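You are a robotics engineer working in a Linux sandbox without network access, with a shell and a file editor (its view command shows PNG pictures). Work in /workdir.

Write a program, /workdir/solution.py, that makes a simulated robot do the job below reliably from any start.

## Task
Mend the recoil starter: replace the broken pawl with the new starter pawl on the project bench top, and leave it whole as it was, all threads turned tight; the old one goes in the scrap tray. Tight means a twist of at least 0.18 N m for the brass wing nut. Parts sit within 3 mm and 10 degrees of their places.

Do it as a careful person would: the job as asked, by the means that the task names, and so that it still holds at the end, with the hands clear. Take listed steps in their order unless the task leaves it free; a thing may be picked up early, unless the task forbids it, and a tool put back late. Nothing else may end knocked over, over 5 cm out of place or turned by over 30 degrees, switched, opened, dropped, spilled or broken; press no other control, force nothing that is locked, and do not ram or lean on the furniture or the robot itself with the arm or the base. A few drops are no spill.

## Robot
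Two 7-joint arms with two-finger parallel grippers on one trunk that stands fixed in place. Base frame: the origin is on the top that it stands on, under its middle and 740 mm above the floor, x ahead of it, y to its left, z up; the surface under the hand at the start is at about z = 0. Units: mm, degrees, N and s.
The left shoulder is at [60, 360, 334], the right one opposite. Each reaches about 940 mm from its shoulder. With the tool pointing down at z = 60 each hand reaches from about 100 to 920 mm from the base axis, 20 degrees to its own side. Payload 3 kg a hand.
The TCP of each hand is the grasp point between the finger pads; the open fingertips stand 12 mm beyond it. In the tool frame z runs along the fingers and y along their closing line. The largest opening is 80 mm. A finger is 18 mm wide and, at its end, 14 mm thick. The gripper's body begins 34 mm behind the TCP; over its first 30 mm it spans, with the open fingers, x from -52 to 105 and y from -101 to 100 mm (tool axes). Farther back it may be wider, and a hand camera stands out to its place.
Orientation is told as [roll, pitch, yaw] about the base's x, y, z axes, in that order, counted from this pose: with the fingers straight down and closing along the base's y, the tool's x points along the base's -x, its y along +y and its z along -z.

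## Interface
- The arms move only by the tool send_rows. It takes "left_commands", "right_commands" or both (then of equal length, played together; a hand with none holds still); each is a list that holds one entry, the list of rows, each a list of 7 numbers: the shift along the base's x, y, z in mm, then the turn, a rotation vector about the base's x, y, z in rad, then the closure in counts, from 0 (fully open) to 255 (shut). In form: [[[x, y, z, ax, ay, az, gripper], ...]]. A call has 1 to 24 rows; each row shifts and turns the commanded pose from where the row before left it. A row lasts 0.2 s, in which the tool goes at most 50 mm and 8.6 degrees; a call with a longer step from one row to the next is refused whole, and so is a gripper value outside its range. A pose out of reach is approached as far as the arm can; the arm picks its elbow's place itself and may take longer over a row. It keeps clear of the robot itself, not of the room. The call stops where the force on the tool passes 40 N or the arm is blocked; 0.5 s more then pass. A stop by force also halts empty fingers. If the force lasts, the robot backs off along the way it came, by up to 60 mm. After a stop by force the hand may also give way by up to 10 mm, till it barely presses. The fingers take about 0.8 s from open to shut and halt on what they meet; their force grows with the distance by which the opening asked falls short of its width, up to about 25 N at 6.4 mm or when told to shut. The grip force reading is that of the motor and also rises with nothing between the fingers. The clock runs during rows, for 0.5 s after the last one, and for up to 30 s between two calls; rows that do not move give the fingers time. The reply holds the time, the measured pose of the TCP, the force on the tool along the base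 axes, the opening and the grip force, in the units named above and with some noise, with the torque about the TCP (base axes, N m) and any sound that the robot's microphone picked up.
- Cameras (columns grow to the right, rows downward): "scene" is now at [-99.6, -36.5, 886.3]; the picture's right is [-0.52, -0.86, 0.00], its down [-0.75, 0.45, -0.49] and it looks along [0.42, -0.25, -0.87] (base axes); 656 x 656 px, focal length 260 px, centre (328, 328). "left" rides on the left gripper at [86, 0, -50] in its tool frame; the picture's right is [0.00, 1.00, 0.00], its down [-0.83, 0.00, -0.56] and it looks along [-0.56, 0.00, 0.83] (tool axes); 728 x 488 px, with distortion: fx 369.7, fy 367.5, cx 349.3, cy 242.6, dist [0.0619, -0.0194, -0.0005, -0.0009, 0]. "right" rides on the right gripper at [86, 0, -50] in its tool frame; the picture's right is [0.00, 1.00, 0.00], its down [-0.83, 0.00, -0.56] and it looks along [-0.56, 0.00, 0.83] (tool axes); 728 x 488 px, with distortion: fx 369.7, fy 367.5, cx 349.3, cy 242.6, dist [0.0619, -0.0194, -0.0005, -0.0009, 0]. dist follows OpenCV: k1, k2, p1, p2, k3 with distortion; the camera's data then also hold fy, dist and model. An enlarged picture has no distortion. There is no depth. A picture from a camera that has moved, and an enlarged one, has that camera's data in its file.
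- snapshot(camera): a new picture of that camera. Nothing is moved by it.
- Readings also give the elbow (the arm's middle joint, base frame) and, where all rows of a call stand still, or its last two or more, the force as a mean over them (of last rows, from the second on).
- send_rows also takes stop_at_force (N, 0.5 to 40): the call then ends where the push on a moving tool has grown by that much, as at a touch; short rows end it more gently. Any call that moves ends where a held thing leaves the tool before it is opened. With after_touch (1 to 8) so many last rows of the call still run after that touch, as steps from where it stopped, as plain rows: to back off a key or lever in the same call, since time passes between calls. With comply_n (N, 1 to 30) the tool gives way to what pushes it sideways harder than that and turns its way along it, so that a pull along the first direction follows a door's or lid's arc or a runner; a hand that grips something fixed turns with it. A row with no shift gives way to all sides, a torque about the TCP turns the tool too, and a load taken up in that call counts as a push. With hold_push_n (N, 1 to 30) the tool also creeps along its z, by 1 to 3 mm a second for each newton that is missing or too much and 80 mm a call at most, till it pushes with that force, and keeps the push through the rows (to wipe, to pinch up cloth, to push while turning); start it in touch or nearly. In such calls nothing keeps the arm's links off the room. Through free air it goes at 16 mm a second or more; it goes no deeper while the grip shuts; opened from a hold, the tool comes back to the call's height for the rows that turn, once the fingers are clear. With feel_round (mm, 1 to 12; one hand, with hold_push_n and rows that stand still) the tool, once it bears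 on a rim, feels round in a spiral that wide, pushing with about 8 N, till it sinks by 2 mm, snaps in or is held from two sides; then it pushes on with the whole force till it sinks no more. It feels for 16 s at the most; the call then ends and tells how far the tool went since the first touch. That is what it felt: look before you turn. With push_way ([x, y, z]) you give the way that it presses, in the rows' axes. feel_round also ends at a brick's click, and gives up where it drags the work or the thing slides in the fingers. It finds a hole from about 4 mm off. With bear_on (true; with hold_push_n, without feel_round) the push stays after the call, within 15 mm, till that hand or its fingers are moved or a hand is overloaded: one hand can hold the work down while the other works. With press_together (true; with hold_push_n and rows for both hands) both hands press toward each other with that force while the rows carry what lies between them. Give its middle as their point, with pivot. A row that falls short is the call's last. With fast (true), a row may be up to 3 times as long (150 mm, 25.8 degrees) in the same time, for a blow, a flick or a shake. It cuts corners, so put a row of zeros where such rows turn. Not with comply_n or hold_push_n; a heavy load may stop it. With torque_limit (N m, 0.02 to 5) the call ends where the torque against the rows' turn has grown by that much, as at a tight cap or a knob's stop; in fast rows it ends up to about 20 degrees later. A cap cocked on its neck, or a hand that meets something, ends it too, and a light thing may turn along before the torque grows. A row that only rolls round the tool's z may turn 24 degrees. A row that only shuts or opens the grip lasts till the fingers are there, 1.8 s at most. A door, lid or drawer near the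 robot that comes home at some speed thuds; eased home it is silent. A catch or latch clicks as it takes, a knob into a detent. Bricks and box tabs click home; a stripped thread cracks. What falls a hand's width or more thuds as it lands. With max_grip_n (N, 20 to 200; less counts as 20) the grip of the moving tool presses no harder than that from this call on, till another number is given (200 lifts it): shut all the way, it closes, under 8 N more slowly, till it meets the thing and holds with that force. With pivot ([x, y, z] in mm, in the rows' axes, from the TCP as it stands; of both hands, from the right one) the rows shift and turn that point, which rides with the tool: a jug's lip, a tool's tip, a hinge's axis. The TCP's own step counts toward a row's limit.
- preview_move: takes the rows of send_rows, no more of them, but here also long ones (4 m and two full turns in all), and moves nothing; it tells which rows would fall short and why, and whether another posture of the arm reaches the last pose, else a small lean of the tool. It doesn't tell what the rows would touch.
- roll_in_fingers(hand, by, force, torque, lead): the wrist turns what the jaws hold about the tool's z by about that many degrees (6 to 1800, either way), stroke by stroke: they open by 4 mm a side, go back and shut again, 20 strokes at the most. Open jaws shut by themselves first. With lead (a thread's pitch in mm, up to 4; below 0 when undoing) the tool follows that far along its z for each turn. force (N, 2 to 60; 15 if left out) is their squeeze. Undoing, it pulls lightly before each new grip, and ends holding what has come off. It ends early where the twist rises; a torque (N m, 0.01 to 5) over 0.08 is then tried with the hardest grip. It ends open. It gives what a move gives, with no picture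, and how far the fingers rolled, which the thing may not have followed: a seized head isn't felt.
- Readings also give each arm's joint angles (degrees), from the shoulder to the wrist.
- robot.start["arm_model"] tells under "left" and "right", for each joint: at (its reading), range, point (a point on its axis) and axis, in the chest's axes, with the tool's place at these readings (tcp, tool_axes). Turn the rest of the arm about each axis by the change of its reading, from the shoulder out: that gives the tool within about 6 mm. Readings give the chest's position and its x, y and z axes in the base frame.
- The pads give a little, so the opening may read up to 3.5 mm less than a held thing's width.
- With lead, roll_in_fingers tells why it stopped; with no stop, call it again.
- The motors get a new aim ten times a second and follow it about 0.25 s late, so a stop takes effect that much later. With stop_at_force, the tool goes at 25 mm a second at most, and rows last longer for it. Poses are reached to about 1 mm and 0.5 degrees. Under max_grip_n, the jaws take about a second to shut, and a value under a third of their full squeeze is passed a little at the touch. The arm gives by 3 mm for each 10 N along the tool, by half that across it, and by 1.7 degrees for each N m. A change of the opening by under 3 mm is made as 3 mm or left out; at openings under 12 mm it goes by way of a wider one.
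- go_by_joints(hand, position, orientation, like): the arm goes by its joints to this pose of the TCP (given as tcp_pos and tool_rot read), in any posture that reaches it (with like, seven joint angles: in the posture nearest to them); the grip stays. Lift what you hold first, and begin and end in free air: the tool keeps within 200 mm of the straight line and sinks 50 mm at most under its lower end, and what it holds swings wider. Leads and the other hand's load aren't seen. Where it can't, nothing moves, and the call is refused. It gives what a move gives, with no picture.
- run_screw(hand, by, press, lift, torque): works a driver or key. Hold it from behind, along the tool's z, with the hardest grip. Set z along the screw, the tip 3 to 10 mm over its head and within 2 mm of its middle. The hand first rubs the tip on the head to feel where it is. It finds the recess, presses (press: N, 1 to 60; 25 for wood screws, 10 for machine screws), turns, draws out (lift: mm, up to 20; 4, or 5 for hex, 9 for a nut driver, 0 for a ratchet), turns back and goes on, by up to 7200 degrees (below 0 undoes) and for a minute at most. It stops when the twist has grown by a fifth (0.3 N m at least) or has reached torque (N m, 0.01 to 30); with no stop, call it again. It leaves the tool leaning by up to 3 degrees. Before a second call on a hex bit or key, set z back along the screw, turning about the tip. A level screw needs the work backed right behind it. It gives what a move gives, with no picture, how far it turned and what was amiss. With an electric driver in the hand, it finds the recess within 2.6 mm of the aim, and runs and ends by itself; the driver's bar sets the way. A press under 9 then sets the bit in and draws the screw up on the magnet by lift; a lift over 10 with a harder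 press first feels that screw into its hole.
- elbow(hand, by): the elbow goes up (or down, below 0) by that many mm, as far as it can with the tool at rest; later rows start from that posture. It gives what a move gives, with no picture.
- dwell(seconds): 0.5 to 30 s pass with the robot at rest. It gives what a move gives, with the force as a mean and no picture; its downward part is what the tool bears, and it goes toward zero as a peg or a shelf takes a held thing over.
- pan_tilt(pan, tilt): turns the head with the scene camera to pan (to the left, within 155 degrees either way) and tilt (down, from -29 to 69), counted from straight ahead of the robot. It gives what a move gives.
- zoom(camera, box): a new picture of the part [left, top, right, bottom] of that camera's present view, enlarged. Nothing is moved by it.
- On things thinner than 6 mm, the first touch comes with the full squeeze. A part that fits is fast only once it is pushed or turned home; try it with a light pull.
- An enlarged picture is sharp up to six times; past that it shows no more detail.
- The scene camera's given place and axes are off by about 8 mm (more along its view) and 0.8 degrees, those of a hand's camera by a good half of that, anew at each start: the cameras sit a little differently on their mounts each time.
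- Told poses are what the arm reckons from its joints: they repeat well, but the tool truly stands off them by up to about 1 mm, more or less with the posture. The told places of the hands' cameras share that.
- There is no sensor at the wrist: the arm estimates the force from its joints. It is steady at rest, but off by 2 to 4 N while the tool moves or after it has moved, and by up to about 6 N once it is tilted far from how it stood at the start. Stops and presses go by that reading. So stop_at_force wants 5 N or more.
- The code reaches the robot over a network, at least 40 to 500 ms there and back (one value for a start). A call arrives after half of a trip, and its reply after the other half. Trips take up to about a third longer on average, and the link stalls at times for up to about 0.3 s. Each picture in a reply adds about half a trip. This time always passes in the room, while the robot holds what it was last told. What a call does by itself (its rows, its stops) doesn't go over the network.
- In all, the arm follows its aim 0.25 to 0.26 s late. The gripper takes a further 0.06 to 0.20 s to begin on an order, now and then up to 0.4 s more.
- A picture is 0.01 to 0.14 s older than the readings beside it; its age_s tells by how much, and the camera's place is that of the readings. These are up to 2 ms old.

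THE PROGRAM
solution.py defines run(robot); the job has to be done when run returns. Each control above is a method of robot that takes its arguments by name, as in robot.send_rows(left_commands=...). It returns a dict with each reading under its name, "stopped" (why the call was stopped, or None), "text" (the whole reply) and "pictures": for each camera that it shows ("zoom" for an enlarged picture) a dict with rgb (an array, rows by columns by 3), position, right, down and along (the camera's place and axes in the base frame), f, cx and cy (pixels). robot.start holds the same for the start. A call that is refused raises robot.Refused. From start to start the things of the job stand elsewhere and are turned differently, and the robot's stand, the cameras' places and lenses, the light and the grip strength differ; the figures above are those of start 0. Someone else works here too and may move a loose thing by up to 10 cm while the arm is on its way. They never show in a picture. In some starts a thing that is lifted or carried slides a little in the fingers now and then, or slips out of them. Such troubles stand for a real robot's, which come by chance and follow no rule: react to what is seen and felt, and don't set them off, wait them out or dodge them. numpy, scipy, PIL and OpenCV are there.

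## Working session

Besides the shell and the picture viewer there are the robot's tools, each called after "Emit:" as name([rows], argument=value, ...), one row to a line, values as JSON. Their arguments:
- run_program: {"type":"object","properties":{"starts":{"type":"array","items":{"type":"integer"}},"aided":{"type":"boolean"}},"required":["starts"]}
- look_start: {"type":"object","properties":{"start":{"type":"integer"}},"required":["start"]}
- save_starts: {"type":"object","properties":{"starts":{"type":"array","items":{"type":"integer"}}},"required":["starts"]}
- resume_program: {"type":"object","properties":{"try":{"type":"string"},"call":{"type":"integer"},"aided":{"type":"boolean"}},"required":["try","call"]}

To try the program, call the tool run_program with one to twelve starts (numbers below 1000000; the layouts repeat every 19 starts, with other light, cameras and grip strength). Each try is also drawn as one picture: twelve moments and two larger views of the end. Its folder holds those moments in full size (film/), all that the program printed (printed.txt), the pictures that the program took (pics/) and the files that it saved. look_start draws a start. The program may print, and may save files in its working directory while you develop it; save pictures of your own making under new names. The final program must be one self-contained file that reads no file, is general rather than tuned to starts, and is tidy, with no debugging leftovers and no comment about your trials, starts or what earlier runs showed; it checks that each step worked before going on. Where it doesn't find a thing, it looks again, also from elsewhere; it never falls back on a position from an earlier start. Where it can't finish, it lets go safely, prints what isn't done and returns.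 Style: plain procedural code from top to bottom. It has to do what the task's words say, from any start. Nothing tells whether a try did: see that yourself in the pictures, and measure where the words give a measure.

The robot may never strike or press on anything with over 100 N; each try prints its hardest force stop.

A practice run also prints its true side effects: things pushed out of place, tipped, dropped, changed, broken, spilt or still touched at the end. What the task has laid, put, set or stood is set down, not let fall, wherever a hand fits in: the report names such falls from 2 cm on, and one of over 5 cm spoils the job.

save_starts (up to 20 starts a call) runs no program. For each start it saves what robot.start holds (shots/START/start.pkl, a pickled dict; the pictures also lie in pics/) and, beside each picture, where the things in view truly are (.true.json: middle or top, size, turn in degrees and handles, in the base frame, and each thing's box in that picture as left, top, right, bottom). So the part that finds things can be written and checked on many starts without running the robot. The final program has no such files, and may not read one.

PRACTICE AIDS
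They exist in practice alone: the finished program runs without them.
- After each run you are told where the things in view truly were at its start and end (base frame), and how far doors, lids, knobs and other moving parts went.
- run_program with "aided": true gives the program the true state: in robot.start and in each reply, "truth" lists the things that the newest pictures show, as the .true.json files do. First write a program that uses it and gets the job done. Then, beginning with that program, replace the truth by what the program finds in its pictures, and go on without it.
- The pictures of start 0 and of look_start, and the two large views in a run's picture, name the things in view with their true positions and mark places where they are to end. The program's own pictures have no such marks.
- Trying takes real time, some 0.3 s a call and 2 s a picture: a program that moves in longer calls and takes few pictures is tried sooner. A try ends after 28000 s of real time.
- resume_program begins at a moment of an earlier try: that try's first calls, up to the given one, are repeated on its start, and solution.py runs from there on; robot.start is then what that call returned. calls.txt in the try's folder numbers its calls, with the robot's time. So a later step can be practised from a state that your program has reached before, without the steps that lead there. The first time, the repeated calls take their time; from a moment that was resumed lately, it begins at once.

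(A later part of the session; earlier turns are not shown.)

```bash
cd /workdir && cat src/60_handle.py
```

```text
# ---------------------------------------------------------------- taking and placing parts
# A grasp is the hand's pose, the opening on the way there, and the width at which the jaws meet the part.

EASY_YAW = {"left": -85.0, "right": 25.0}
WRIST_RANGE, STROKE = (-205.0, 15.0), (-200.0, -20.0)
TIPPING_LEAN = 56.0


def grid(*axes):
    return np.array(np.meshgrid(*axes)).reshape(3, -1).T


FINGER = np.vstack([grid(np.linspace(-10, 10, 7), np.linspace(-1, 15, 6), [-13, -7, 0]),
                    grid(np.linspace(-12, 12, 7), np.linspace(0, 32, 9), [10, 22])])
GRIPPER = np.vstack([grid(np.linspace(-34, 34, 11), np.linspace(-102, 102, 31), 33),
                     grid(np.linspace(-106, 48, 24), np.linspace(-45, 45, 14), 33),
                     grid(48, np.linspace(-100, 100, 26), np.linspace(40, 110, 9)),
                     grid(55, np.linspace(-50, 50, 13), np.linspace(120, 240, 15))])
BENCH = [screen(box(-2000, 2000, -2000, 2000, -100, 0, 1000))]


def within_wrist_range(yaw):
    return WRIST_RANGE[0] < nearest_angle(yaw, MIDDLE_YAW["left"]) < WRIST_RANGE[1]


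def proper_grasp(name, pose, easy):
    """The grasp on an upright part with which it can be put in its place, at the hand's yaw nearest to an easy one."""
    part = PARTS[name]
    goal = pose @ part["grasp"]
    yaw = nearest_angle(yaw_of(goal), easy, 180) if part["period"] else easy
    return pose_at(*goal[:3, 3], yaw), part["opening"], part["across"]


def grasp_across(name, pose, yaw, aside, depth):
    """A grasp on a part however it lies, some mm beside its middle and with the fingertips a depth below where
    they touch it. Also returns by how much the two touches miss being opposite each other."""
    goal = pose_at(*middle_of(name, pose), yaw) @ pose_at(aside, 0, 0)
    points = carry_points(np.linalg.inv(goal), points_of(name, pose))
    points = points[abs(points[:, 0]) < 8]
    y = points[:, 1]
    one, other = points[y > y.max() - 1].mean(0), points[y < y.min() + 1].mean(0)
    goal = goal @ pose_at(0, (y.min() + y.max()) / 2, min(one[2], other[2]) + 12 - depth)
    return (goal, min(80, np.ptp(y) + 11), np.ptp(y)), np.hypot(*(one - other)[::2])


def tipping_yaw(pose, near):
    """The hand's yaw at which leaning it forward tips a fallen part toward upright."""
    if tilt_of(pose) > 165:
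        return nearest_angle(yaw_of(pose), near, 180)
    return nearest_angle(np.degrees(np.arctan2(-pose[1, 2], -pose[0, 2])), near)


def clashes(things, goal, opening, margin=0.0):
    """How many points of the gripper and its open fingers, widened by a margin, would lie in the things."""
    finger = FINGER * (1 + margin / 10, 1 + margin / 15, 1) + (0, opening / 2, 0)
    points = carry_points(goal, np.vstack([finger, finger * (1, -1, 1), GRIPPER]))
    return sum(((points @ piece["planes"][:, :3].T + piece["planes"][:, 3]).max(1) < 0).sum()
               for piece in things if "planes" in piece)


def choose_grasp(job, hand, name, failed):
    """The best grasp on a loose part that has room, is in reach and is unlike those that failed:
    the proper one, or that for tipping it upright, or else a narrow and firm one."""
    pose, things = job["at"][name], other_things(job, name) + BENCH

    def cost(grasp, drawback):
        goal, opening, across = grasp
        strain = max(0, abs(nearest_angle(yaw_of(goal) - MIDDLE_YAW[hand], 0)) - 100)
        repeats = sum(np.linalg.norm((goal - other)[:3, 3]) < 5 and (goal[:2, 0] @ other[:2, 0]) > 0.9
                      for other in failed)
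        hits, grazes = clashes(things, goal, opening), clashes(things, goal, opening, 3)
        return drawback + 100 * (hits > 0) + hits + min(grazes, 15) + strain + 40 * repeats + 100 * (across < 10)

    proper = []
    if tilt_of(pose) < 10:
        goal, opening, across = proper_grasp(name, pose, EASY_YAW[hand])
        proper = [(goal @ pose_at(0, 0, 0, turn), opening, across) for turn in (0, 180)]
        if cost(proper[0], 0) < 30 and in_reach(job, hand, goal):
            return proper[0]
    options = [(cost(grasp, -70), grasp) for grasp in proper]
    tipping = tipping_yaw(pose, EASY_YAW[hand])
    for yaw in tipping, *np.arange(-150, 151, 10) + MIDDLE_YAW[hand]:
        bonus = 50 * (yaw == tipping and hand == "left" and tilt_of(pose) > 35 and within_wrist_range(yaw))
        trials = [(grasp_across(name, pose, yaw, aside, depth), abs(aside) - 2 * depth - bonus)
                  for aside in (0, -6, 6) for depth in (7, 5.5, 4, 2.5)]
        options.append(min(((cost(grasp, drawback + 2 * miss + grasp[2] / 2), grasp)
                            for (grasp, miss), drawback in trials), key=lambda option: option[0]))
    for _, grasp in sorted(options, key=lambda option: option[0]):
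        if in_reach(job, hand, grasp[0]):
            return grasp
    raise OutOfReach(f"the {name} is out of the {hand} hand's reach")


def close_on(job, hand, name, pose, grasp):
    """Come down round a part that lies at a pose and shut the jaws; True if they have it."""
    goal, opening, across = grasp
    move(job, hand, raised(goal, max(16, (hand_pose(job, hand) - goal)[2, 3])), raised(goal, 16), width=opening)
    settle(job, hand, raised(goal, 16), 0.6)
    if lower(job, hand, goal[2, 3]) < 2.5 and abs(grip(job, hand, 0) - across) < 3.5:
        job["held"][hand] = name, np.linalg.inv(hand_pose(job, hand)) @ pose
        return True
    grip(job, hand, opening)
    move(job, hand, raised(hand_pose(job, hand), 30))
    return False


def lift_off(job, hand):
    """Draw the held part gently up, clear of any pin or stud; True unless it is held back."""
    name, _ = job["held"][hand]
    top = hand_pose(job, hand)[2, 3] + PARTS[name]["lift"]
    for _ in range(2):
        count = int(top - hand_pose(job, hand)[2, 3]) + 1
        if not send(job, hand, [[0, 0, 1, 0, 0, 0]] * count + [STILL], stop_at_force=6) or not holding(job, hand):
            job["on"].pop(name, None)
            job["at"].pop(name, None)
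            return True
    return False


def open_jaws(job, hand):
    name, _ = job["held"][hand]
    job["held"][hand] = None
    grip(job, hand, min(80, max(PARTS[name]["opening"], job["now"][hand + "_width"] + 12)))
    here = hand_pose(job, hand)
    move(job, hand, raised(here, 10), raised(pose_at(*here[:3, 3], yaw_of(here)), 35))


def let_go(job, hand):
    """Open the jaws, rise clear and see where the part lies now, also if it had slipped out before."""
    name, held = job["held"][hand]
    job["at"][name], kept = hand_pose(job, hand) @ held, holding(job, hand)
    open_jaws(job, hand)
    if not (kept and tilt_of(job["at"][name]) < 10 and see_part(job, hand, name, 0.62)):
        seek(job, hand, name)


def pick_up(job, hand, name):
    """Take a loose part from wherever it lies."""
    failed = []
    for _ in range(12):
        goal, opening, _ = choose_grasp(job, hand, name, failed)
        travel(job, hand, raised(goal, 40), opening)
        if not see_part(job, hand, name):
            seek(job, hand, name)
            failed.append(goal)
            continue
        grasp = choose_grasp(job, hand, name, failed)
        if np.linalg.norm((grasp[0] - goal)[:3, 3]) > 15 or grasp[0][:2, 0] @ goal[:2, 0] < 0.8:
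            travel(job, hand, raised(grasp[0], 40), grasp[1])
        failed.append(grasp[0])
        if not close_on(job, hand, name, job["at"][name], grasp):
            seek(job, hand, name)
        elif lift_off(job, hand) and holding(job, hand):
            return
        else:
            let_go(job, hand)
    raise Unfinished(f"the {name} can't be picked up")


def free_spots(job, name):
    """Clear places on the bench between the arms, those near the starter first."""
    spots = grid(range(180, 281, 10), range(-100, 71, 10), 0)
    spots = spots[np.hypot(*(spots[:, :2] - LEFT_BASE).T) > 365]

    def distance(pose):
        return np.hypot(*(spots[:, :2] - pose[:2, 3]).T)

    room = np.minimum(distance(job["starter"]) - 180, distance(job["board"]) - 110)
    for other, pose in job["at"].items():
        room = np.minimum(room, distance(pose) - PARTS[other]["size"] - PARTS[name]["size"] - 30)
    return spots[np.argsort(0.01 * distance(job["starter"]) - np.minimum(room, 0))[:25]]


def hand_on(job, hand, place, yaw, lean=0.0):
    """The hand's pose over a place at which the lowest point of its load or of itself comes down on it."""
    name, held = job["held"][hand]
    goal = pose_at(*place, yaw, (0, lean, 0))
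    points = np.vstack([points_of(name, held), [(-9, 0, -12), (9, 0, -12), (52, 0, 34)]])
    return raised(goal, place[2] - carry_points(goal, points)[:, 2].min())


def set_down(job, hand, goal):
    """Lower the held part till it bears and let go of it; True if it stayed in the fingers till then."""
    over = pose_at(*goal[:2, 3], goal[2, 3] + 12 + tilt_of(goal), yaw_of(goal))
    if holding(job, hand) and travel(job, hand, over) and tilt_of(goal) > 1:
        move(job, hand, raised(goal, 40), raised(goal, 15))
    if holding(job, hand):
        lower(job, hand, goal[2, 3] - 3)
    kept = holding(job, hand)
    let_go(job, hand)
    return kept


def set_aside(job, yaw=EASY_YAW["left"], lean=0.0):
    """Put what the left hand holds on a clear place of the bench, fetching it again if it slips out."""
    name, _ = job["held"]["left"]
    for _ in range(6):
        things = other_things(job, name)
        goals = [hand_on(job, "left", spot, yaw, lean) for spot in free_spots(job, name)]
        if set_down(job, "left", min(goals, key=lambda goal: clashes(things, goal, PARTS[name]["opening"]))):
            return
        pick_up(job, "left", name)
        lean = 0.0
    raise Unfinished(f"the {name} keeps slipping out of the fingers")


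def set_right(job):
    """Put a badly held part down so that it can be taken better: one that has fallen over is tipped
    toward upright, or turned so that it can be tipped next time."""
    _, held = job["held"]["left"]
    turn = tipping_yaw(held, 0)
    if tilt_of(held) < 35:
        set_aside(job)
    elif abs(turn) < 25:
        set_aside(job, lean=min(TIPPING_LEAN, tilt_of(held)))
    else:
        set_aside(job, np.clip(MIDDLE_YAW["left"] - turn, *STROKE))


def hover_over(job, goal_of):
    """Bring the left hand to a pose that depends on the starter's, and see that the starter is there.
    False if the hand lost what it held."""
    for _ in range(4):
        if not travel(job, "left", goal_of(job["starter"])):
            return False
        before = job["starter"]
        if see_starter(job) and np.linalg.norm((job["starter"] - before)[:3, 3]) < 8:
            return True
    raise Unfinished("the starter can't be made out")


def take_off(job, name):
    """Lift a part off the starter and stand it on the bench."""
    def grasp(starter):
        return proper_grasp(name, starter @ job["on"][name], EASY_YAW["left"])

    for _ in range(4):
        grip(job, "left", PARTS[name]["opening"])
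        hover_over(job, lambda starter: raised(grasp(starter)[0], 48))
        if close_on(job, "left", name, job["starter"] @ job["on"][name], grasp(job["starter"])):
            if lift_off(job, "left"):
                set_aside(job)
                return
            open_jaws(job, "left")
    raise Unfinished(f"the {name} won't come off")


def hand_for(job, pose):
    """The left hand's pose that brings the held part to a pose."""
    name, held = job["held"]["left"]
    if tilt_of(held) < 2.5:
        held = pose_at(*carry_points(held, [0, 0, 5]), yaw_of(held)) @ pose_at(0, 0, -5)
    if PARTS[name]["period"] < 360:
        yaw = yaw_of(pose @ np.linalg.inv(held))
        pose = pose @ pose_at(0, 0, 0, nearest_angle(yaw, np.mean(STROKE), 180) - yaw)
    return pose @ np.linalg.inv(held)


def held_properly(job):
    """See whether the part in the left hand lies near enough to its proper grasp to be put in its place."""
    if not see_held(job, "left"):
        return False
    name, held = job["held"]["left"]
    off = held @ PARTS[name]["grasp"]
    return (tilt_of(off) < 8 and np.hypot(*off[:2, 3]) < 7 and -7 < off[2, 3] < 2.5
            and abs(job["now"]["left_width"] - PARTS[name]["across"]) < 4)


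def lower_onto(job, home):
    """Carry the held part over its pin or stud and lower it there; True if it went all the way down."""
    name, _ = job["held"]["left"]
    lift = PARTS[name]["lift"] - (home[2, 3] - NUT_Z if name == "wing nut" else 0)

    def above(starter, by):
        return raised(hand_for(job, starter @ home), by)

    for _ in range(3):
        if not hover_over(job, lambda starter: above(starter, max(lift + 8, 90 - home[2, 3]))):
            return False
        if move(job, "left", above(job["starter"], lift + 4)) or not held_properly(job):
            return False
        settle(job, "left", above(job["starter"], lift))
        if lower(job, "left", above(job["starter"], -1.5)[2, 3]) < 3 or not holding(job, "left"):
            return True
        move(job, "left", raised(hand_pose(job, "left"), lift))
    return False


def put_on(job, name, home):
    """Fetch a loose part and fit it at a pose on the starter. Where it lies badly in the fingers,
    it is set down and taken anew."""
    for _ in range(14):
        pick_up(job, "left", name)
        proper = held_properly(job)
        if proper and not within_wrist_range(yaw_of(hand_for(job, job["starter"] @ home))):
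            set_aside(job, WRIST_RANGE[1])
        elif (proper and lower_onto(job, home)) or not holding(job, "left"):
            let_go(job, "left")
        else:
            set_right(job)
        off = np.linalg.inv(job["starter"] @ home) @ job["at"][name]
        turn = abs(yaw_of(off)) if PARTS[name]["period"] == 360 else 0
        if np.linalg.norm(off[:3, 3]) < 2.5 and max(tilt_of(off), turn) < 7:
            job["on"][name] = home @ pose_at(0, 0, 0, yaw_of(off))
            del job["at"][name]
            return
    raise Unfinished(f"the {name} won't go on")
```

```bash
cd /workdir && cat src/70_nut.py src/80_job.py; cat dev/chaos.py; cat dev/dbg.py; cat dev/mk.sh dev/lg.sh
```

```text
# ---------------------------------------------------------------- turning the wing nut

TIGHT = 0.42


def see_nut(job):
    """Note the starter's place, and the height and turn of the nut on its stud."""
    for _ in range(3):
        view = see_starter(job)
        if view:
            view = behind(view, starter_shape(job, "wing nut"), job["starter"])
            guess = job["starter"] @ job["on"]["wing nut"]
            trials = [pose_at(*guess[:3, 3], yaw_of(pose)) for _, pose in candidates(view, NUT, guess, 1, 90)]
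            score, pose = max((refine([view], NUT, pose, (0.15, 0.15, 2, 10)) for pose in [guess] + trials),
                              key=lambda match: match[0])
            if score > 0.4:
                pose = np.linalg.inv(job["starter"]) @ pose
                job["on"]["wing nut"] = pose_at(0, 0, pose[2, 3], yaw_of(pose))
                return pose[2, 3]
        travel(job, "left", pose_at(*job["starter"][:2, 3], 125, hand_yaw(job, "left") / 2))
    raise Unfinished("the wing nut can't be seen on its stud")


def grip_nut(job, way):
    """Swing the open fingers round the nut to the start of a stroke and shut them on its hub.
    Returns the degrees that the stroke can go: anticlockwise for way 1, clockwise for -1.
    A tight hub turns in the pads till the wings bear on them, so no stroke is short."""
    first, last = STROKE[::way]
    for _ in range(4):
        nut = job["starter"] @ job["on"]["wing nut"]
        yaw = np.clip(nearest_angle(yaw_of(nut), first + 50 * way, 180), STROKE[0] - 12, STROKE[1] + 12)
        goal = pose_at(*(nut @ PARTS["wing nut"]["grasp"])[:3, 3], yaw)
        if elbow_strayed(job) > 12:
            move(job, "left", pose_at(*goal[:2, 3], 135, hand_yaw(job, "left")))
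            set_elbow(job, "left")
        if np.linalg.norm((hand_pose(job, "left") - goal)[:3, 3]) > 4:
            move(job, "left", raised(goal, 25))
            move(job, "left", goal, step=3, stop_at_force=8)
        else:
            move(job, "left", goal)
        if (np.linalg.norm((hand_pose(job, "left") - goal)[:3, 3]) < 2.5 and abs(hand_yaw(job, "left") - yaw) < 4
                and abs(grip(job, "left", 0) - PARTS["wing nut"]["across"]) < 2):
            job["held"]["left"] = "wing nut", np.linalg.inv(hand_pose(job, "left")) @ nut
            return way * max(50, way * (last - yaw))
        grip(job, "left", PARTS["wing nut"]["opening"])
        travel(job, "left", raised(goal, 35))
        see_nut(job)
    raise Unfinished("the wing nut can't be gripped")


def turn_nut(job, degrees, **options):
    """Turn the gripped nut, the hand following its thread."""
    count = int(abs(degrees) / 20) + 1
    row = np.array([0, 0, PITCH * degrees / 360, 0, 0, np.radians(degrees)]) / count
    return send(job, "left", [row] * count, **options)


def release_nut(job):
    """Open the fingers and see where the nut has got to; returns its height."""
    nut = np.linalg.inv(job["starter"]) @ hand_pose(job, "left") @ job["held"]["left"][1]
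    job["on"]["wing nut"] = pose_at(0, 0, np.clip(nut[2, 3], NUT_Z, THREAD_Z), yaw_of(nut))
    job["held"]["left"] = None
    send(job, "left", [STILL] * 3, PARTS["wing nut"]["opening"])
    return see_nut(job)


def slide_starter_clear(job):
    """A starter that stands so near the right arm's foot that the left hand has no room to turn over it
    is slid a little away, by its guide plate."""
    for _ in range(3):
        away = job["starter"][:2, 3] - RIGHT_BASE
        if np.linalg.norm(away) > 220:
            return
        grip(job, "left", 80)
        hover_over(job, lambda starter: pose_at(*starter[:2, 3], 135, -135))
        plate = job["starter"] @ job["on"]["guide plate"]
        if close_on(job, "left", "guide plate", plate, proper_grasp("guide plate", plate, -135)):
            before = hand_pose(job, "left")
            move(job, "left", shifted(before, away * (230 / np.linalg.norm(away) - 1)), step=2, stop_at_force=20)
            job["starter"] = shifted(job["starter"], (hand_pose(job, "left") - before)[:2, 3])
            open_jaws(job, "left")
            hover_over(job, lambda starter: pose_at(*starter[:2, 3], 135, -135))


def approach_nut(job):
    slide_starter_clear(job)
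    grip(job, "left", PARTS["wing nut"]["opening"])
    hover_over(job, lambda starter: pose_at(*starter[:2, 3], 135, np.clip(hand_yaw(job, "left"), *STROKE)))
    set_elbow(job, "left")
    return see_nut(job)


def unscrew_nut(job):
    height = approach_nut(job)
    for _ in range(24):
        stroke = grip_nut(job, 1)
        turn_nut(job, stroke)
        if height + PITCH * stroke / 360 > THREAD_Z - 0.3 and lift_off(job, "left"):
            set_aside(job)
            return
        height = release_nut(job)
    raise Unfinished("the wing nut won't come off")


def wind_till_tight(job, stroke):
    """Turn in small steps till the twist has risen well over the reading of a nut that turns freely."""
    twists = job["twists"]
    for _ in range(round(-stroke / 6)):
        turn_nut(job, -6)
        twists.append(job["now"]["left_torque"][2])
        if len(twists) > 1 and np.mean(twists[-2:]) - np.clip(np.percentile(twists, 30), -0.2, 0.2) > TIGHT:
            return True
    return False


def screw_nut_down(job):
    height = approach_nut(job)
    for _ in range(24):
        stroke = grip_nut(job, -1)
        if height > NUT_Z + 1.4:
            turn_nut(job, stroke, torque_limit=0.8)
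            height = release_nut(job)
            continue
        tight = wind_till_tight(job, stroke)
        twist = np.mean(job["twists"][-2:])
        height = release_nut(job)
        twist -= job["now"]["left_torque"][2]
        if tight and twist > 0.3 and height < NUT_Z + 0.8:
            print(f"The wing nut is tight, at about {twist:.2f} N m.")
            return
    raise Unfinished("the wing nut isn't tight")
# ---------------------------------------------------------------- the job

RIGHT_REST = pose_at(430, -620, 350)
RIGHT_ASIDE = [339, -765, 352], [0, 0, 14], [17, -25, -65, 125, -25, 70, -50]
RIGHT_READY = [430, -620, 350], [0, 0, 0], [-35, -15, 0, 135, 0, 60, -35]
LEFT_REST = [pose_at(250, 0, 300, -60), pose_at(230, 180, 500, -45)]


def make_room_for_left(job):
    travel(job, "right", RIGHT_REST)
    go_by_joints(job, "right", *RIGHT_ASIDE)


def make_room_for_right(job):
    travel(job, "left", LEFT_REST[0])
    move(job, "left", LEFT_REST[1])
    go_by_joints(job, "right", *RIGHT_READY)


def find_the_things(job):
    calibrate_on_tray(job)
    make_room_for_left(job)
    move(job, "left", pose_at(350, -120, hand_pose(job, "left")[2, 3]))
    calibrate_on_starter(job)
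    survey_board(job)


def open_the_starter(job):
    unscrew_nut(job)
    take_off(job, "guide plate")


def swap_the_pawl(job):
    """See which of the two pawls is the broken one, take it out and put the new one in its seat."""
    for turn in 90, 50, 130:
        hover_over(job, lambda starter: pose_at(*starter[:2, 3], 122, nearest_angle(yaw_of(starter) + turn, -95, 180)))
        view = behind(look(job, "left", carry_points(job["starter"], [0, 0, 55]), 36), SPINDLE, job["starter"])
        leads = [refine([view], STUMP, job["starter"] @ seat, (0.5, 0.5, 0.3, 2))[0]
                 - refine([view], PAWL, job["starter"] @ seat, (0.5, 0.5, 0.3, 2))[0] for seat in SEATS]
        if min(leads) < -0.05 and max(leads) > 0.05:
            break
    else:
        raise Unfinished("the broken pawl can't be told from the sound one")
    seat = SEATS[np.argmax(leads)]
    job["on"].update({"broken pawl": seat, "sound pawl": SEATS[np.argmin(leads)]})
    take_off(job, "broken pawl")
    put_on(job, "new pawl", seat)


def close_the_starter(job):
    put_on(job, "guide plate", pose_at(0, 0, PLATE_Z))
    put_on(job, "wing nut", pose_at(0, 0, THREAD_Z, 38))
    screw_nut_down(job)


def hover_over_tray(job):
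    """Bring the right hand over the tray and see that it is there; False if the hand lost what it held."""
    for _ in range(4):
        if not travel(job, "right", pose_at(*job["tray"][:2, 3], 85, 0) @ pose_at(-15, 0, 0)):
            return False
        score, pose = locate(look_past_load(job, "right"), TRAY, job["tray"], 20, 10)
        if score > SURE:
            job["tray"] = pose
            return True
        survey_tray(job)
    raise Unfinished("the scrap tray can't be made out")


def scrap_the_broken_pawl(job):
    """The left arm makes room, and the right one, which reaches the tray, lays the broken pawl in it."""
    name = "broken pawl"
    make_room_for_right(job)
    for _ in range(6):
        try:
            pick_up(job, "right", name)
        except OutOfReach:
            make_room_for_left(job)
            move(job, "left", LEFT_REST[0])
            pick_up(job, "left", name)
            set_aside(job)
            make_room_for_right(job)
            continue
        if hover_over_tray(job):
            set_down(job, "right", hand_on(job, "right", (*job["tray"][:2, 3], 4), 0))
        else:
            let_go(job, "right")
        x, y, z = carry_points(np.linalg.inv(job["tray"]), middle_of(name, job["at"][name]))
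        if abs(x) < 65 and abs(y) < 50 and z < 25:
            move(job, "right", raised(hand_pose(job, "right"), 100))
            return
    raise Unfinished("the broken pawl won't stay in the scrap tray")


def stand_back(job):
    """Lay down whatever is still in a hand, and raise the hands."""
    for hand in "left", "right":
        if holding(job, hand):
            lower(job, hand, 14)
        grip(job, hand, min(80, job["now"][hand + "_width"] + 14))
        here = hand_pose(job, hand)
        move(job, hand, raised(here, max(0, 200 - here[2, 3])))


def run(robot):
    job = {"robot": robot, "now": robot.start, "starter": np.eye(4), "tray": None, "board": None, "twists": [],
           "mount": {"left": MOUNT, "right": MOUNT}, "width": {"left": 80, "right": 80},
           "lens": {hand: make_view(robot.start["pictures"][hand], MOUNT) for hand in ("left", "right")},
           "held": {"left": None, "right": None}, "at": {},
           "on": {"guide plate": pose_at(0, 0, PLATE_Z), "wing nut": pose_at(0, 0, NUT_Z)}}
    steps = [find_the_things, open_the_starter, swap_the_pawl, close_the_starter, scrap_the_broken_pawl]
    for number, step in enumerate(steps):
        try:
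            step(job)
        except (Unfinished, robot.Refused) as reason:
            left_over = ", ".join(later.__name__.replace("_", " ") for later in steps[number:])
            print(f"Stopped, as {reason}. Not done: {left_over}.")
            stand_back(job)
            return
    print("Done: the new pawl is in, the starter is closed and the broken pawl lies in the scrap tray.")
# ---- development: let parts fall on purpose, to practise the recovery
import random, zlib
CH = dict(rng=None, count={}, p=0.55, salt=1, only=None, r=(8, 170), most=1)
_send2 = send
def send(job, hand, rows, width=None, **o):
    if CH['rng'] is None: CH['rng'] = random.Random(zlib.crc32(job['robot'].start['pictures']['scene']['rgb'].tobytes()) + CH['salt'])
    names = []; f = sys._getframe()
    while f: names.append(f.f_code.co_name); f = f.f_back
    if job['held'][hand] and holding(job, hand) and width in (None, 0) and 'travel' in names and len(rows) > 6:
        name = job['held'][hand][0]
        key = (name, 'put_on' in names, 'scrap_the_broken_pawl' in names)
        r = np.hypot(*(hand_pose(job, hand)[:2, 3] + np.cumsum(np.array(rows)[:, :2], 0) - job['starter'][:2, 3]).T)
        r0 = CH['rng'].uniform(*CH['r'])
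        ks = [k for k in range(min(len(rows), 22) - 1) if (r[k] - r0) * (r[k + 1] - r0) <= 0]
        if ks and CH['count'].get(key, 0) < CH['most'] and (not CH['only'] or name in CH['only']):
            CH['count'][key] = CH['count'].get(key, 0) + 1
            if CH['rng'].random() < CH['p']:
                k = ks[0]
                log('CHAOS', key, 'r %.0f' % r0)
                c = 255 * (1 - min(80, job['now'][hand + '_width'] + 9) / 80)
                job['now'] = job['robot'].send_rows(**{hand + '_commands': [[[*map(float, row), 255.0 if i < k else float(c)] for i, row in enumerate(rows[:k + 2])]]})
                _send2(job, hand, [STILL] * 2, min(80, job['now'][hand + '_width']))
                _send2(job, hand, [STILL], 0)
                return 'the held thing left the tool'
    return _send2(job, hand, rows, width, **o)
# ---- development helpers
import pickle, functools
np.set_printoptions(precision=2, suppress=True, linewidth=200)
N = [0, 0, 0]
LOG = open('log.txt', 'w')
def log(*a): print('  ' * N[2] + ' '.join(map(str, a)), file=LOG, flush=True)
def pp(p):
    return '(%.1f %.1f %.1f|%.1f t%.1f)' % (*p[:3, 3], yaw_of(p), np.degrees(np.arccos(np.clip(p[2, 2], -1, 1))))
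def fmt(a):
    if isinstance(a, np.ndarray) and a.shape == (4, 4): return pp(a)
    if isinstance(a, dict): return 'v%s' % a['n'] if 'n' in a else ''
    if isinstance(a, (list, tuple)):
        if a and isinstance(a[0], dict) and 'points' in a[0]: return next((k for k, v in globals().items() if v is a and k.isupper()), 'shape')
        return '[' + ' '.join(fmt(x) for x in a[:6]) + ']'
    if isinstance(a, float): return '%.2f' % a
    if callable(a): return ''
    return str(a)
_look = look
def look(job, hand, at=None, half=0.0):
    v = _look(job, hand, at, half)
    N[0] += 1; v['n'] = N[0]
    cv2.imwrite('v%03d.png' % N[0], v['rgb'][:, :, ::-1])
    pickle.dump(dict(hand=v['hand'], side=hand, mount=job['mount'][hand], lens=v['lens'], dist=v['dist'], width=job['now'][hand + '_width'], truth=job['now'].get('truth'),
                     job={k: job[k] for k in ('starter', 'on', 'at', 'held')}), open('v%03d.pkl' % N[0], 'wb'))
    log('look v%d' % N[0], hand, pp(v['hand']))
    return v
SEEN = {}
_send = send
def send(job, hand, rows, width=None, **o):
    s = _send(job, hand, rows, width, **o); r = job['now']
    extra = [l for l in r['text'].split('\n') if l.strip() and not any(l.startswith(k) for k in ('left_', 'right_', 'clock', 'chest', 'head pan', 'stops so far', 'left joints', 'right joints', 'hardest press'))]
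    log('send#%d' % N[1], hand[0], len(rows), 't', r['clock'], r[hand + '_tcp_pos'], r[hand + '_tool_rot'], 'F', r[hand + '_contact_force'], 'Tz', r[hand + '_torque'][2], 'w', r[hand + '_width'], 'q3', r[hand + '_joint angles'][2], 'el', r[hand + '_elbow'], ('!! ' + ' / '.join(extra)[:200]) if extra else '')
    for t in r.get('truth') or []:
        if 'tilt' not in t or 'centre' not in t or 'yaw' not in t: continue
        key = t['name']; val = (t['centre'], t['yaw'], t['tilt'])
        old = SEEN.setdefault(key, [])
        if not any(np.abs(np.subtract(o[0], val[0])).max() < 2.5 and abs(nearest_angle(o[1] - val[1], 0)) < 3 and abs(o[2] - val[2]) < 3 for o in old[-(2 if key == 'starter pawl' else 1):]):
            old.append(val); log('      TRUTH', key, *val)
    return s
def traced(f, quiet=False):
    @functools.wraps(f)
    def g(*a, **k):
        args = ' '.join(x for x in map(fmt, a) if x)
        if not quiet: log('>', f.__name__, args)
        N[2] += 1
        try: r = f(*a, **k)
        finally: N[2] -= 1
        extra = ''
        if f.__name__ == 'see_held' and r: extra = pp(a[0]['held'][a[1]][1])
        if f.__name__ == 'see_starter': extra = pp(a[0]['starter'])
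        if f.__name__ == 'see_nut': extra = pp(a[0]['on']['wing nut'])
        if f.__name__ == 'see_part' and r: extra = pp(a[0]['at'][a[2]])
        if f.__name__ == 'seek': extra = pp(a[0]['at'][a[2]])
        if quiet or r is not None or extra: log('<', f.__name__, args if quiet else '', '=', fmt(r), extra)
        return r
    return g
for n in 'survey_starter calibrate_on_starter see_starter see_part seek see_held close_on let_go pick_up set_down lift_off take_off put_on see_nut grip_nut release_nut wind_till_tight survey_tray calibrate_on_tray hover_over_tray set_elbow unscrew_nut screw_nut_down stand_up go_by_joints set_aside lower_onto held_properly set_right stand_back slide_starter_clear'.split():
    if n in globals(): globals()[n] = traced(globals()[n])
for n in 'locate locate_in_depth calibrate lower in_reach match_held match_both choose_grasp'.split(): globals()[n] = traced(globals()[n], True)
_refine = refine
def refine(views, shape, pose, *a):
    r = _refine(views, shape, pose, *a)
    if not {sys._getframe(1).f_back.f_code.co_name, sys._getframe(1).f_code.co_name} & {'locate', 'locate_in_depth', 'match_part', 'match_held', 'hints_in', 'match_both', 'ranked'}: log('  refine', fmt(views), fmt(shape), pp(pose), '->', '%.2f' % r[0], pp(r[1]))
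    return r
import sys
def stage(f):
    @functools.wraps(f)
    def g(job):
        pickle.dump({k: v for k, v in job.items() if k not in ('robot', 'now', 'lens')}, open('state_%s.pkl' % f.__name__, 'wb'))
        log('=====', f.__name__, 'after call', N[1]); return f(job)
    return g
for n in 'find_the_things open_the_starter swap_the_pawl close_the_starter scrap_the_broken_pawl'.split(): globals()[n] = stage(globals()[n])
class Counting:
    def __init__(self, robot): self._r = robot
    def __getattr__(self, k):
        a = getattr(self._r, k)
        if k in ('start', 'Refused'): return a
        def g(**kw):
            N[1] += 1
            return a(**kw)
        return g
_run = run
def run(robot):
    log(list(robot.start)); _run(Counting(robot))
_match_part = match_part
def match_part(job, view, name, near, radius):
    r = _match_part(job, view, name, near, radius)
    log('< match_part', fmt(view), name, pp(near), radius, '=', fmt(list(r[0])))
    return r
#!/bin/bash
cd /workdir; : > solution.py
for f in src/*.py "$@"; do cat $f >> solution.py; printf '\n\n' >> solution.py; done
python -m py_compile solution.py
#!/bin/bash
# lg.sh run from-pattern [lines] : compact log
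awk "/$2/{f=1} f" /workdir/runs/$1/log.txt | sed -E 's/^ +//; s/ Tz [-0-9.]+//; s/ q3 [-0-9.]+ el \[[^]]*\]//; s/ t [0-9.]+ \[/ [/; s/\.0([],|) ])/\1/g; s/, / /g' | grep -v -E "^look|^< locate v[0-9]+ (RIM|HOUSING)|^refine \[v[0-9]+\] shape|^> see_starter|^> see_held|^> see_part|^> held_prop" | cut -c1-${4:-170} | head -${3:-60}
```

Emit:
run_program(starts=[19,13,17,4], aided=true)

```text
start 19: the program ran to its end; ended at 959 s after 485 calls; force stops 0; side effects: none; picture: runs/027_start19/film.png
truly, at the start (base frame, mm): recoil starter middle [277.0, -308.0, 44.0], turned -21.0 degrees; guide plate middle [257.0, -300.0, 68.0], turned -21.0 degrees; starter pawl middle [169.0, -102.0, 18.0], turned -44.0 degrees; scrap tray inside top [485.0, -452.0, 4.0], turned -55.0 degrees; scrap tray middle [485.0, -452.0, 15.0], turned -55.0 degrees; leaflet middle [663.0, -190.0, 133.0], turned -57.0 degrees; parts board middle [165.0, -106.0, 6.0], turned -44.0 degrees
truly, at the end (base frame, mm): recoil starter middle [294.0, -302.0, 44.0], turned -23.0 degrees; starter pawl middle [245.0, -281.0, 55.0], turned 157.0 degrees; guide plate middle [274.0, -293.0, 68.0], turned -23.0 degrees; brass wing nut middle [274.0, -293.0, 83.0], turned -18.0 degrees; broken pawl middle [484.0, -452.0, 10.0], turned 167.0 degrees; scrap tray inside top [485.0, -452.0, 4.0], turned -55.0 degrees; scrap tray middle [485.0, -452.0, 15.0], turned -55.0 degrees; leaflet middle [663.0, -190.0, 133.0], turned -57.0 degrees
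The wing nut is tight, at about 0.39 N m.
Done: the new pawl is in, the starter is closed and the broken pawl lies in the scrap tray.

start 13: the program ran to its end; ended at 1976 s after 835 calls; force stops 12, the hardest at 44 N; side effects: pressed on beam with the arm or base; picture: runs/027_start13/film.png
truly, at the start (base frame, mm): recoil starter middle [336.0, -270.0, 44.0], turned -67.0 degrees; guide plate middle [327.0, -250.0, 68.0], turned -67.0 degrees; starter pawl middle [162.0, -140.0, 18.0], turned -50.0 degrees; brass wing nut middle [327.0, -250.0, 83.0], turned -67.0 degrees; broken pawl middle [336.0, -280.0, 55.0], turned -67.0 degrees; scrap tray inside top [494.0, -463.0, 4.0], turned -37.0 degrees; leaflet middle [646.0, -165.0, 133.0], turned -54.0 degrees; scrap tray middle [494.0, -463.0, 15.0], turned -37.0 degrees
truly, at the end (base frame, mm): recoil starter middle [336.0, -270.0, 44.0], turned -67.0 degrees; guide plate middle [283.0, 8.0, 6.0], turned -171.0 degrees; brass wing nut middle [260.0, -79.0, 9.0], turned -86.0 degrees; broken pawl middle [200.0, -39.0, 6.0], turned -49.0 degrees; scrap tray inside top [494.0, -463.0, 4.0], turned -37.0 degrees; parts board middle [157.0, -144.0, 6.0], turned -50.0 degrees; leaflet middle [646.0, -165.0, 133.0], turned -54.0 degrees
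Stopped, as the guide plate won't go on. Not done: close the starter, scrap the broken pawl.

start 17: the program ran to its end; ended at 922 s after 477 calls; force stops 0; side effects: none; picture: runs/027_start17/film.png
truly, at the start (base frame, mm): recoil starter middle [372.0, -229.0, 44.0], turned -17.0 degrees; starter pawl middle [321.0, -214.0, 55.0], turned 163.0 degrees; guide plate middle [351.0, -223.0, 68.0], turned -17.0 degrees; starter pawl middle [175.0, -109.0, 18.0], turned -57.0 degrees; scrap tray inside top [518.0, -444.0, 4.0], turned -64.0 degrees; leaflet middle [638.0, -114.0, 133.0], turned -52.0 degrees; scrap tray middle [518.0, -444.0, 15.0], turned -64.0 degrees
truly, at the end (base frame, mm): recoil starter middle [371.0, -229.0, 44.0], turned -17.0 degrees; starter pawl middle [321.0, -213.0, 55.0], turned 161.0 degrees; guide plate middle [351.0, -222.0, 68.0], turned 10.0 degrees; brass wing nut middle [350.0, -222.0, 83.0], turned -7.0 degrees; broken pawl middle [520.0, -444.0, 10.0], turned -7.0 degrees; scrap tray inside top [518.0, -444.0, 4.0], turned -64.0 degrees; scrap tray middle [518.0, -444.0, 15.0], turned -64.0 degrees; leaflet middle [638.0, -114.0, 133.0], turned -52.0 degrees
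The wing nut is tight, at about 0.36 N m.
Done: the new pawl is in, the starter is closed and the broken pawl lies in the scrap tray.

start 4: the program ran to its end; ended at 1039 s after 477 calls; force stops 0; side effects: none; picture: runs/027_start4/film.png
truly, at the start (base frame, mm): recoil starter middle [385.0, -194.0, 44.0], turned -42.0 degrees; starter pawl middle [345.0, -158.0, 55.0], turned 138.0 degrees; guide plate middle [368.0, -179.0, 68.0], turned -42.0 degrees; starter pawl middle [185.0, -107.0, 18.0], turned -35.0 degrees; brass wing nut middle [368.0, -179.0, 83.0], turned -42.0 degrees; broken pawl middle [389.0, -203.0, 55.0], turned -42.0 degrees; scrap tray inside top [486.0, -448.0, 4.0], turned -41.0 degrees; scrap tray middle [486.0, -448.0, 15.0], turned -41.0 degrees; leaflet middle [677.0, -175.0, 133.0], turned -42.0 degrees; parts board middle [182.0, -112.0, 6.0], turned -35.0 degrees
truly, at the end (base frame, mm): recoil starter middle [384.0, -193.0, 44.0], turned -42.0 degrees; starter pawl middle [345.0, -157.0, 55.0], turned 138.0 degrees; guide plate middle [368.0, -178.0, 68.0], turned 130.0 degrees; brass wing nut middle [367.0, -178.0, 83.0], turned 138.0 degrees; broken pawl middle [485.0, -448.0, 10.0], turned 179.0 degrees; scrap tray inside top [486.0, -448.0, 4.0], turned -41.0 degrees; scrap tray middle [486.0, -448.0, 15.0], turned -41.0 degrees; leaflet middle [677.0, -175.0, 133.0], turned -42.0 degrees
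The wing nut is tight, at about 0.60 N m.
Done: the new pawl is in, the starter is closed and the broken pawl lies in the scrap tray.
```

```bash
cd /workdir; grep -h -E "CHAOS|=====" runs/027_start{19,13,17,4}/log.txt | sed 's/^ *//' ; dev/lg.sh 027_start13 "===== close_the" 1500 170 | grep -v -E "^send|^< (in_reach|lower|locate)" | head -120
```

```text
===== find_the_things after call 0
===== open_the_starter after call 31
===== swap_the_pawl after call 144
===== close_the_starter after call 188
CHAOS ('guide plate', True, False) r 101
CHAOS ('wing nut', True, False) r 27
===== scrap_the_broken_pawl after call 460
===== find_the_things after call 0
===== open_the_starter after call 31
CHAOS ('guide plate', False, False) r 86
===== swap_the_pawl after call 151
CHAOS ('broken pawl', False, False) r 125
CHAOS ('new pawl', True, False) r 31
===== close_the_starter after call 443
===== find_the_things after call 0
===== open_the_starter after call 31
CHAOS ('guide plate', False, False) r 34
===== swap_the_pawl after call 149
CHAOS ('broken pawl', False, False) r 71
CHAOS ('new pawl', True, False) r 162
===== close_the_starter after call 229
CHAOS ('guide plate', True, False) r 11
===== scrap_the_broken_pawl after call 454
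===== find_the_things after call 0
===== open_the_starter after call 31
CHAOS ('wing nut', False, False) r 168
CHAOS ('guide plate', False, False) r 156
===== swap_the_pawl after call 186
===== close_the_starter after call 228
CHAOS ('guide plate', True, False) r 124
===== scrap_the_broken_pawl after call 453
===== close_the_starter after call 443
> put_on guide plate (0 0 62|0 t0)
> pick_up left guide plate
< choose_grasp left guide plate [] = [(279.6 2.1 14|-165.9 t0) 68.62 57.62] 
< see_part  = True (279.6 2.1 10.6|-166.4 t179.8)
< choose_grasp left guide plate [] = [(279.6 2.1 13.4|-166.4 t0) 68.62 57.62] 
> close_on left guide plate (279.6 2.1 10.6|-166.4 t179.8) [(279.6 2.1 13.4|-166.4 t0) 68.62 57.62]
< close_on  = True 
> lift_off left
TRUTH guide plate [279 3 25] 111 180
< lift_off  = True 
< match_held v130 guide plate (279.5 2.3 29.6|-166.4 t179.8) = [0.83 (279.1 2.3 29.7|-166.4 t179.7)] 
< see_held  = True (0.5 0.1 -2.6|-0.1 t179.4)
< held_properly  = False 
> set_right 
> set_aside 
> set_down left (280 0 32.1|-85 t56)
TRUTH guide plate [280 -1 92] -168 179
TRUTH guide plate [279 6 42] -171 124
TRUTH guide plate [280 6 27] -171 125
> let_go left
TRUTH guide plate [279 18 6] -170 180
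> seek left guide plate
< match_part v132 guide plate (274.6 22.9 7.5|-85.5 t4.1) 14 = [0.91 (279.2 17.8 11.5|-85.5 t180)]
< match_part v134 guide plate (279.2 17.8 11.5|-85.5 t180) 14 = [0.87 (279.6 17.8 11.8|-85.5 t180)]
< match_both guide plate [[v132 [[0.91 (279.2 17.8 11.5|-85.5 t180)] [0.84 (279.3 17.2 9.8|-85.5 t179.3)] [0.82 (279.3 17.1 -0.1|-85.5 t0)] [0.78 (279.3 17.2 -1.2|-85.5 t
< seek  = None (279.2 17.8 11.2|-85.5 t179.7)
< set_down  = True 
> pick_up left guide plate
< choose_grasp left guide plate [] = [(279.2 17.9 14.1|-85.5 t0) 68.60 57.60] 
< see_part  = True (279.3 18.1 11.3|-85.2 t179.7)
< choose_grasp left guide plate [] = [(279.3 18.1 14.3|-85.2 t0) 68.60 57.60] 
> close_on left guide plate (279.3 18.1 11.3|-85.2 t179.7) [(279.3 18.1 14.3|-85.2 t0) 68.60 57.60]
< close_on  = True 
> lift_off left
TRUTH guide plate [279 19 25] -170 180
< lift_off  = True 
< match_held v136 guide plate (279.3 18.3 30.4|-85.2 t179.7) = [0.77 (279.7 18.3 30|-85.2 t179.7)] 
< see_held  = True (-0.1 0.1 -4.3|0.2 t179.9)
< held_properly  = False 
> set_right 
> set_aside 
> set_down left (280 0 32.5|-85 t56)
TRUTH guide plate [279 1 91] -170 180
TRUTH guide plate [272 14 83] -170 161
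TRUTH guide plate [273 14 57] -170 162
TRUTH guide plate [276 15 55] -171 162
> let_go left
TRUTH guide plate [276 18 6] -170 180
> seek left guide plate
< match_part v138 guide plate (275.5 17.3 -0.4|-85 t1.6) 14 = [0.89 (275.5 17.5 11.4|-85 t180)]
< match_part v140 guide plate (275.5 17.5 11.4|-85 t180) 14 = [0.89 (276.2 17.2 11.8|-85 t180)]
< match_both guide plate [[v138 [[0.89 (275.5 17.5 11.4|-85 t180)] [0.83 (275.7 16.8 9.9|-85 t179.1)] [0.78 (275.6 16.8 0.1|-85 t0)] [0.76 (275.7 16.8 -1.1|-85 t1.5)] [0.
< seek  = None (275.6 17.3 10.8|-85 t179.7)
< set_down  = True 
> pick_up left guide plate
< choose_grasp left guide plate [] = [(275.6 17.3 13.6|-85 t0) 68.65 57.65] 
< see_part  = True (276.1 17.2 10.6|-85.1 t179.7)
< choose_grasp left guide plate [] = [(276.1 17.2 13.4|-85.1 t0) 68.65 57.65] 
> close_on left guide plate (276.1 17.2 10.6|-85.1 t179.7) [(276.1 17.2 13.4|-85.1 t0) 68.65 57.65]
< close_on  = True 
> lift_off left
TRUTH guide plate [276 18 26] -170 180
< lift_off  = True 
< match_held v142 guide plate (276.3 17.7 30.6|-85.1 t179.7) = [0.79 (275.8 17.5 30.8|-85.1 t179.7)] 
< see_held  = True (-0.2 0.1 -3.3|-0.2 t179.4)
< held_properly  = False 
> set_right 
> set_aside 
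> set_down left (280 0 31.8|-85 t56)
TRUTH guide plate [279 1 91] -171 179
TRUTH guide plate [272 21 81] -170 161
TRUTH guide plate [265 30 48] -170 161
TRUTH guide plate [267 30 21] -170 161
> let_go left
TRUTH guide plate [267 33 6] -170 180
> seek left guide plate
< match_part v144 guide plate (267.1 32.7 -0.4|-84.5 t1.3) 14 = [0.91 (267.2 32.8 11.4|-84.5 t180)]
< match_part v146 guide plate (267.2 32.8 11.4|-84.5 t180) 14 = [0.89 (267.2 32.8 11.8|-84.5 t180)]
< match_both guide plate [[v144 [[0.91 (267.2 32.8 11.4|-84.5 t180)] [0.84 (267.4 32.1 9.8|-84.5 t179.1)] [0.79 (267.3 32.1 0.1|-84.5 t0)] [0.77 (267.4 32.1 -1.3|-84.5 t1
< seek  = None (267.1 32.9 11.6|-84.5 t179.8)
< set_down  = True 
> pick_up left guide plate
< choose_grasp left guide plate [] = [(267.1 32.9 14.5|-84.5 t0) 68.60 57.60] 
< see_part  = True (267.1 33 11.3|-84.4 t179.8)
< choose_grasp left guide plate [] = [(267.1 33 14.2|-84.4 t0) 68.60 57.60] 
> close_on left guide plate (267.1 33 11.3|-84.4 t179.8) [(267.1 33 14.2|-84.4 t0) 68.60 57.60]
< close_on  = True 
> lift_off left
TRUTH guide plate [267 33 26] -170 180
< lift_off  = True 
< match_held v148 guide plate (266.9 32.4 31.1|-84.3 t179.8) = [0.78 (267.6 32.3 30.7|-84.3 t179.7)] 
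< see_held  = True (0.3 0.1 -3|-0.3 t179.7)
< held_properly  = False 
> set_right 
> set_aside 
> set_down left (280 0 32.1|-85 t56)
TRUTH guide plate [280 0 92] -171 180
TRUTH guide plate [279 4 84] -170 162
TRUTH guide plate [272 13 80] -170 162
TRUTH guide plate [273 14 50] -170 162
> let_go left
TRUTH guide plate [273 18 6] -170 180
> seek left guide plate
< match_part v150 guide plate (273.5 17.8 -0.6|-85.1 t1.2) 14 = [0.90 (273.5 18.1 11.5|-85 t180)]
< match_part v152 guide plate (273.5 18.1 11.5|-85 t180) 14 = [0.89 (273.8 17.9 11.8|-85 t180)]
< match_both guide plate [[v150 [[0.90 (273.5 18.1 11.5|-85 t180)] [0.83 (273.7 17.3 9.7|-85.1 t179.2)] [0.78 (273.6 17.3 0|-85.1 t0)] [0.77 (273.7 17.3 -1.3|-85.1 t1.5)]
< seek  = None (273.5 18 11.2|-85.1 t179.8)
< set_down  = True 
> pick_up left guide plate
< choose_grasp left guide plate [] = [(273.5 18 14.1|-85.1 t0) 68.62 57.62] 
< see_part  = True (273.6 18.3 11.2|-85 t179.8)
< choose_grasp left guide plate [] = [(273.6 18.3 14.1|-85 t0) 68.62 57.62] 
> close_on left guide plate (273.6 18.3 11.2|-85 t179.8) [(273.6 18.3 14.1|-85 t0) 68.62 57.62]
< close_on  = True 
> lift_off left
TRUTH guide plate [273 18 25] -170 180
< lift_off  = True 
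< match_held v154 guide plate (273.1 18.7 30.4|-85 t179.8) = [0.78 (273.6 17.9 30.1|-85 t179.7)] 
< see_held  = True (0.6 0.1 -2.9|-0.2 t179.7)
```

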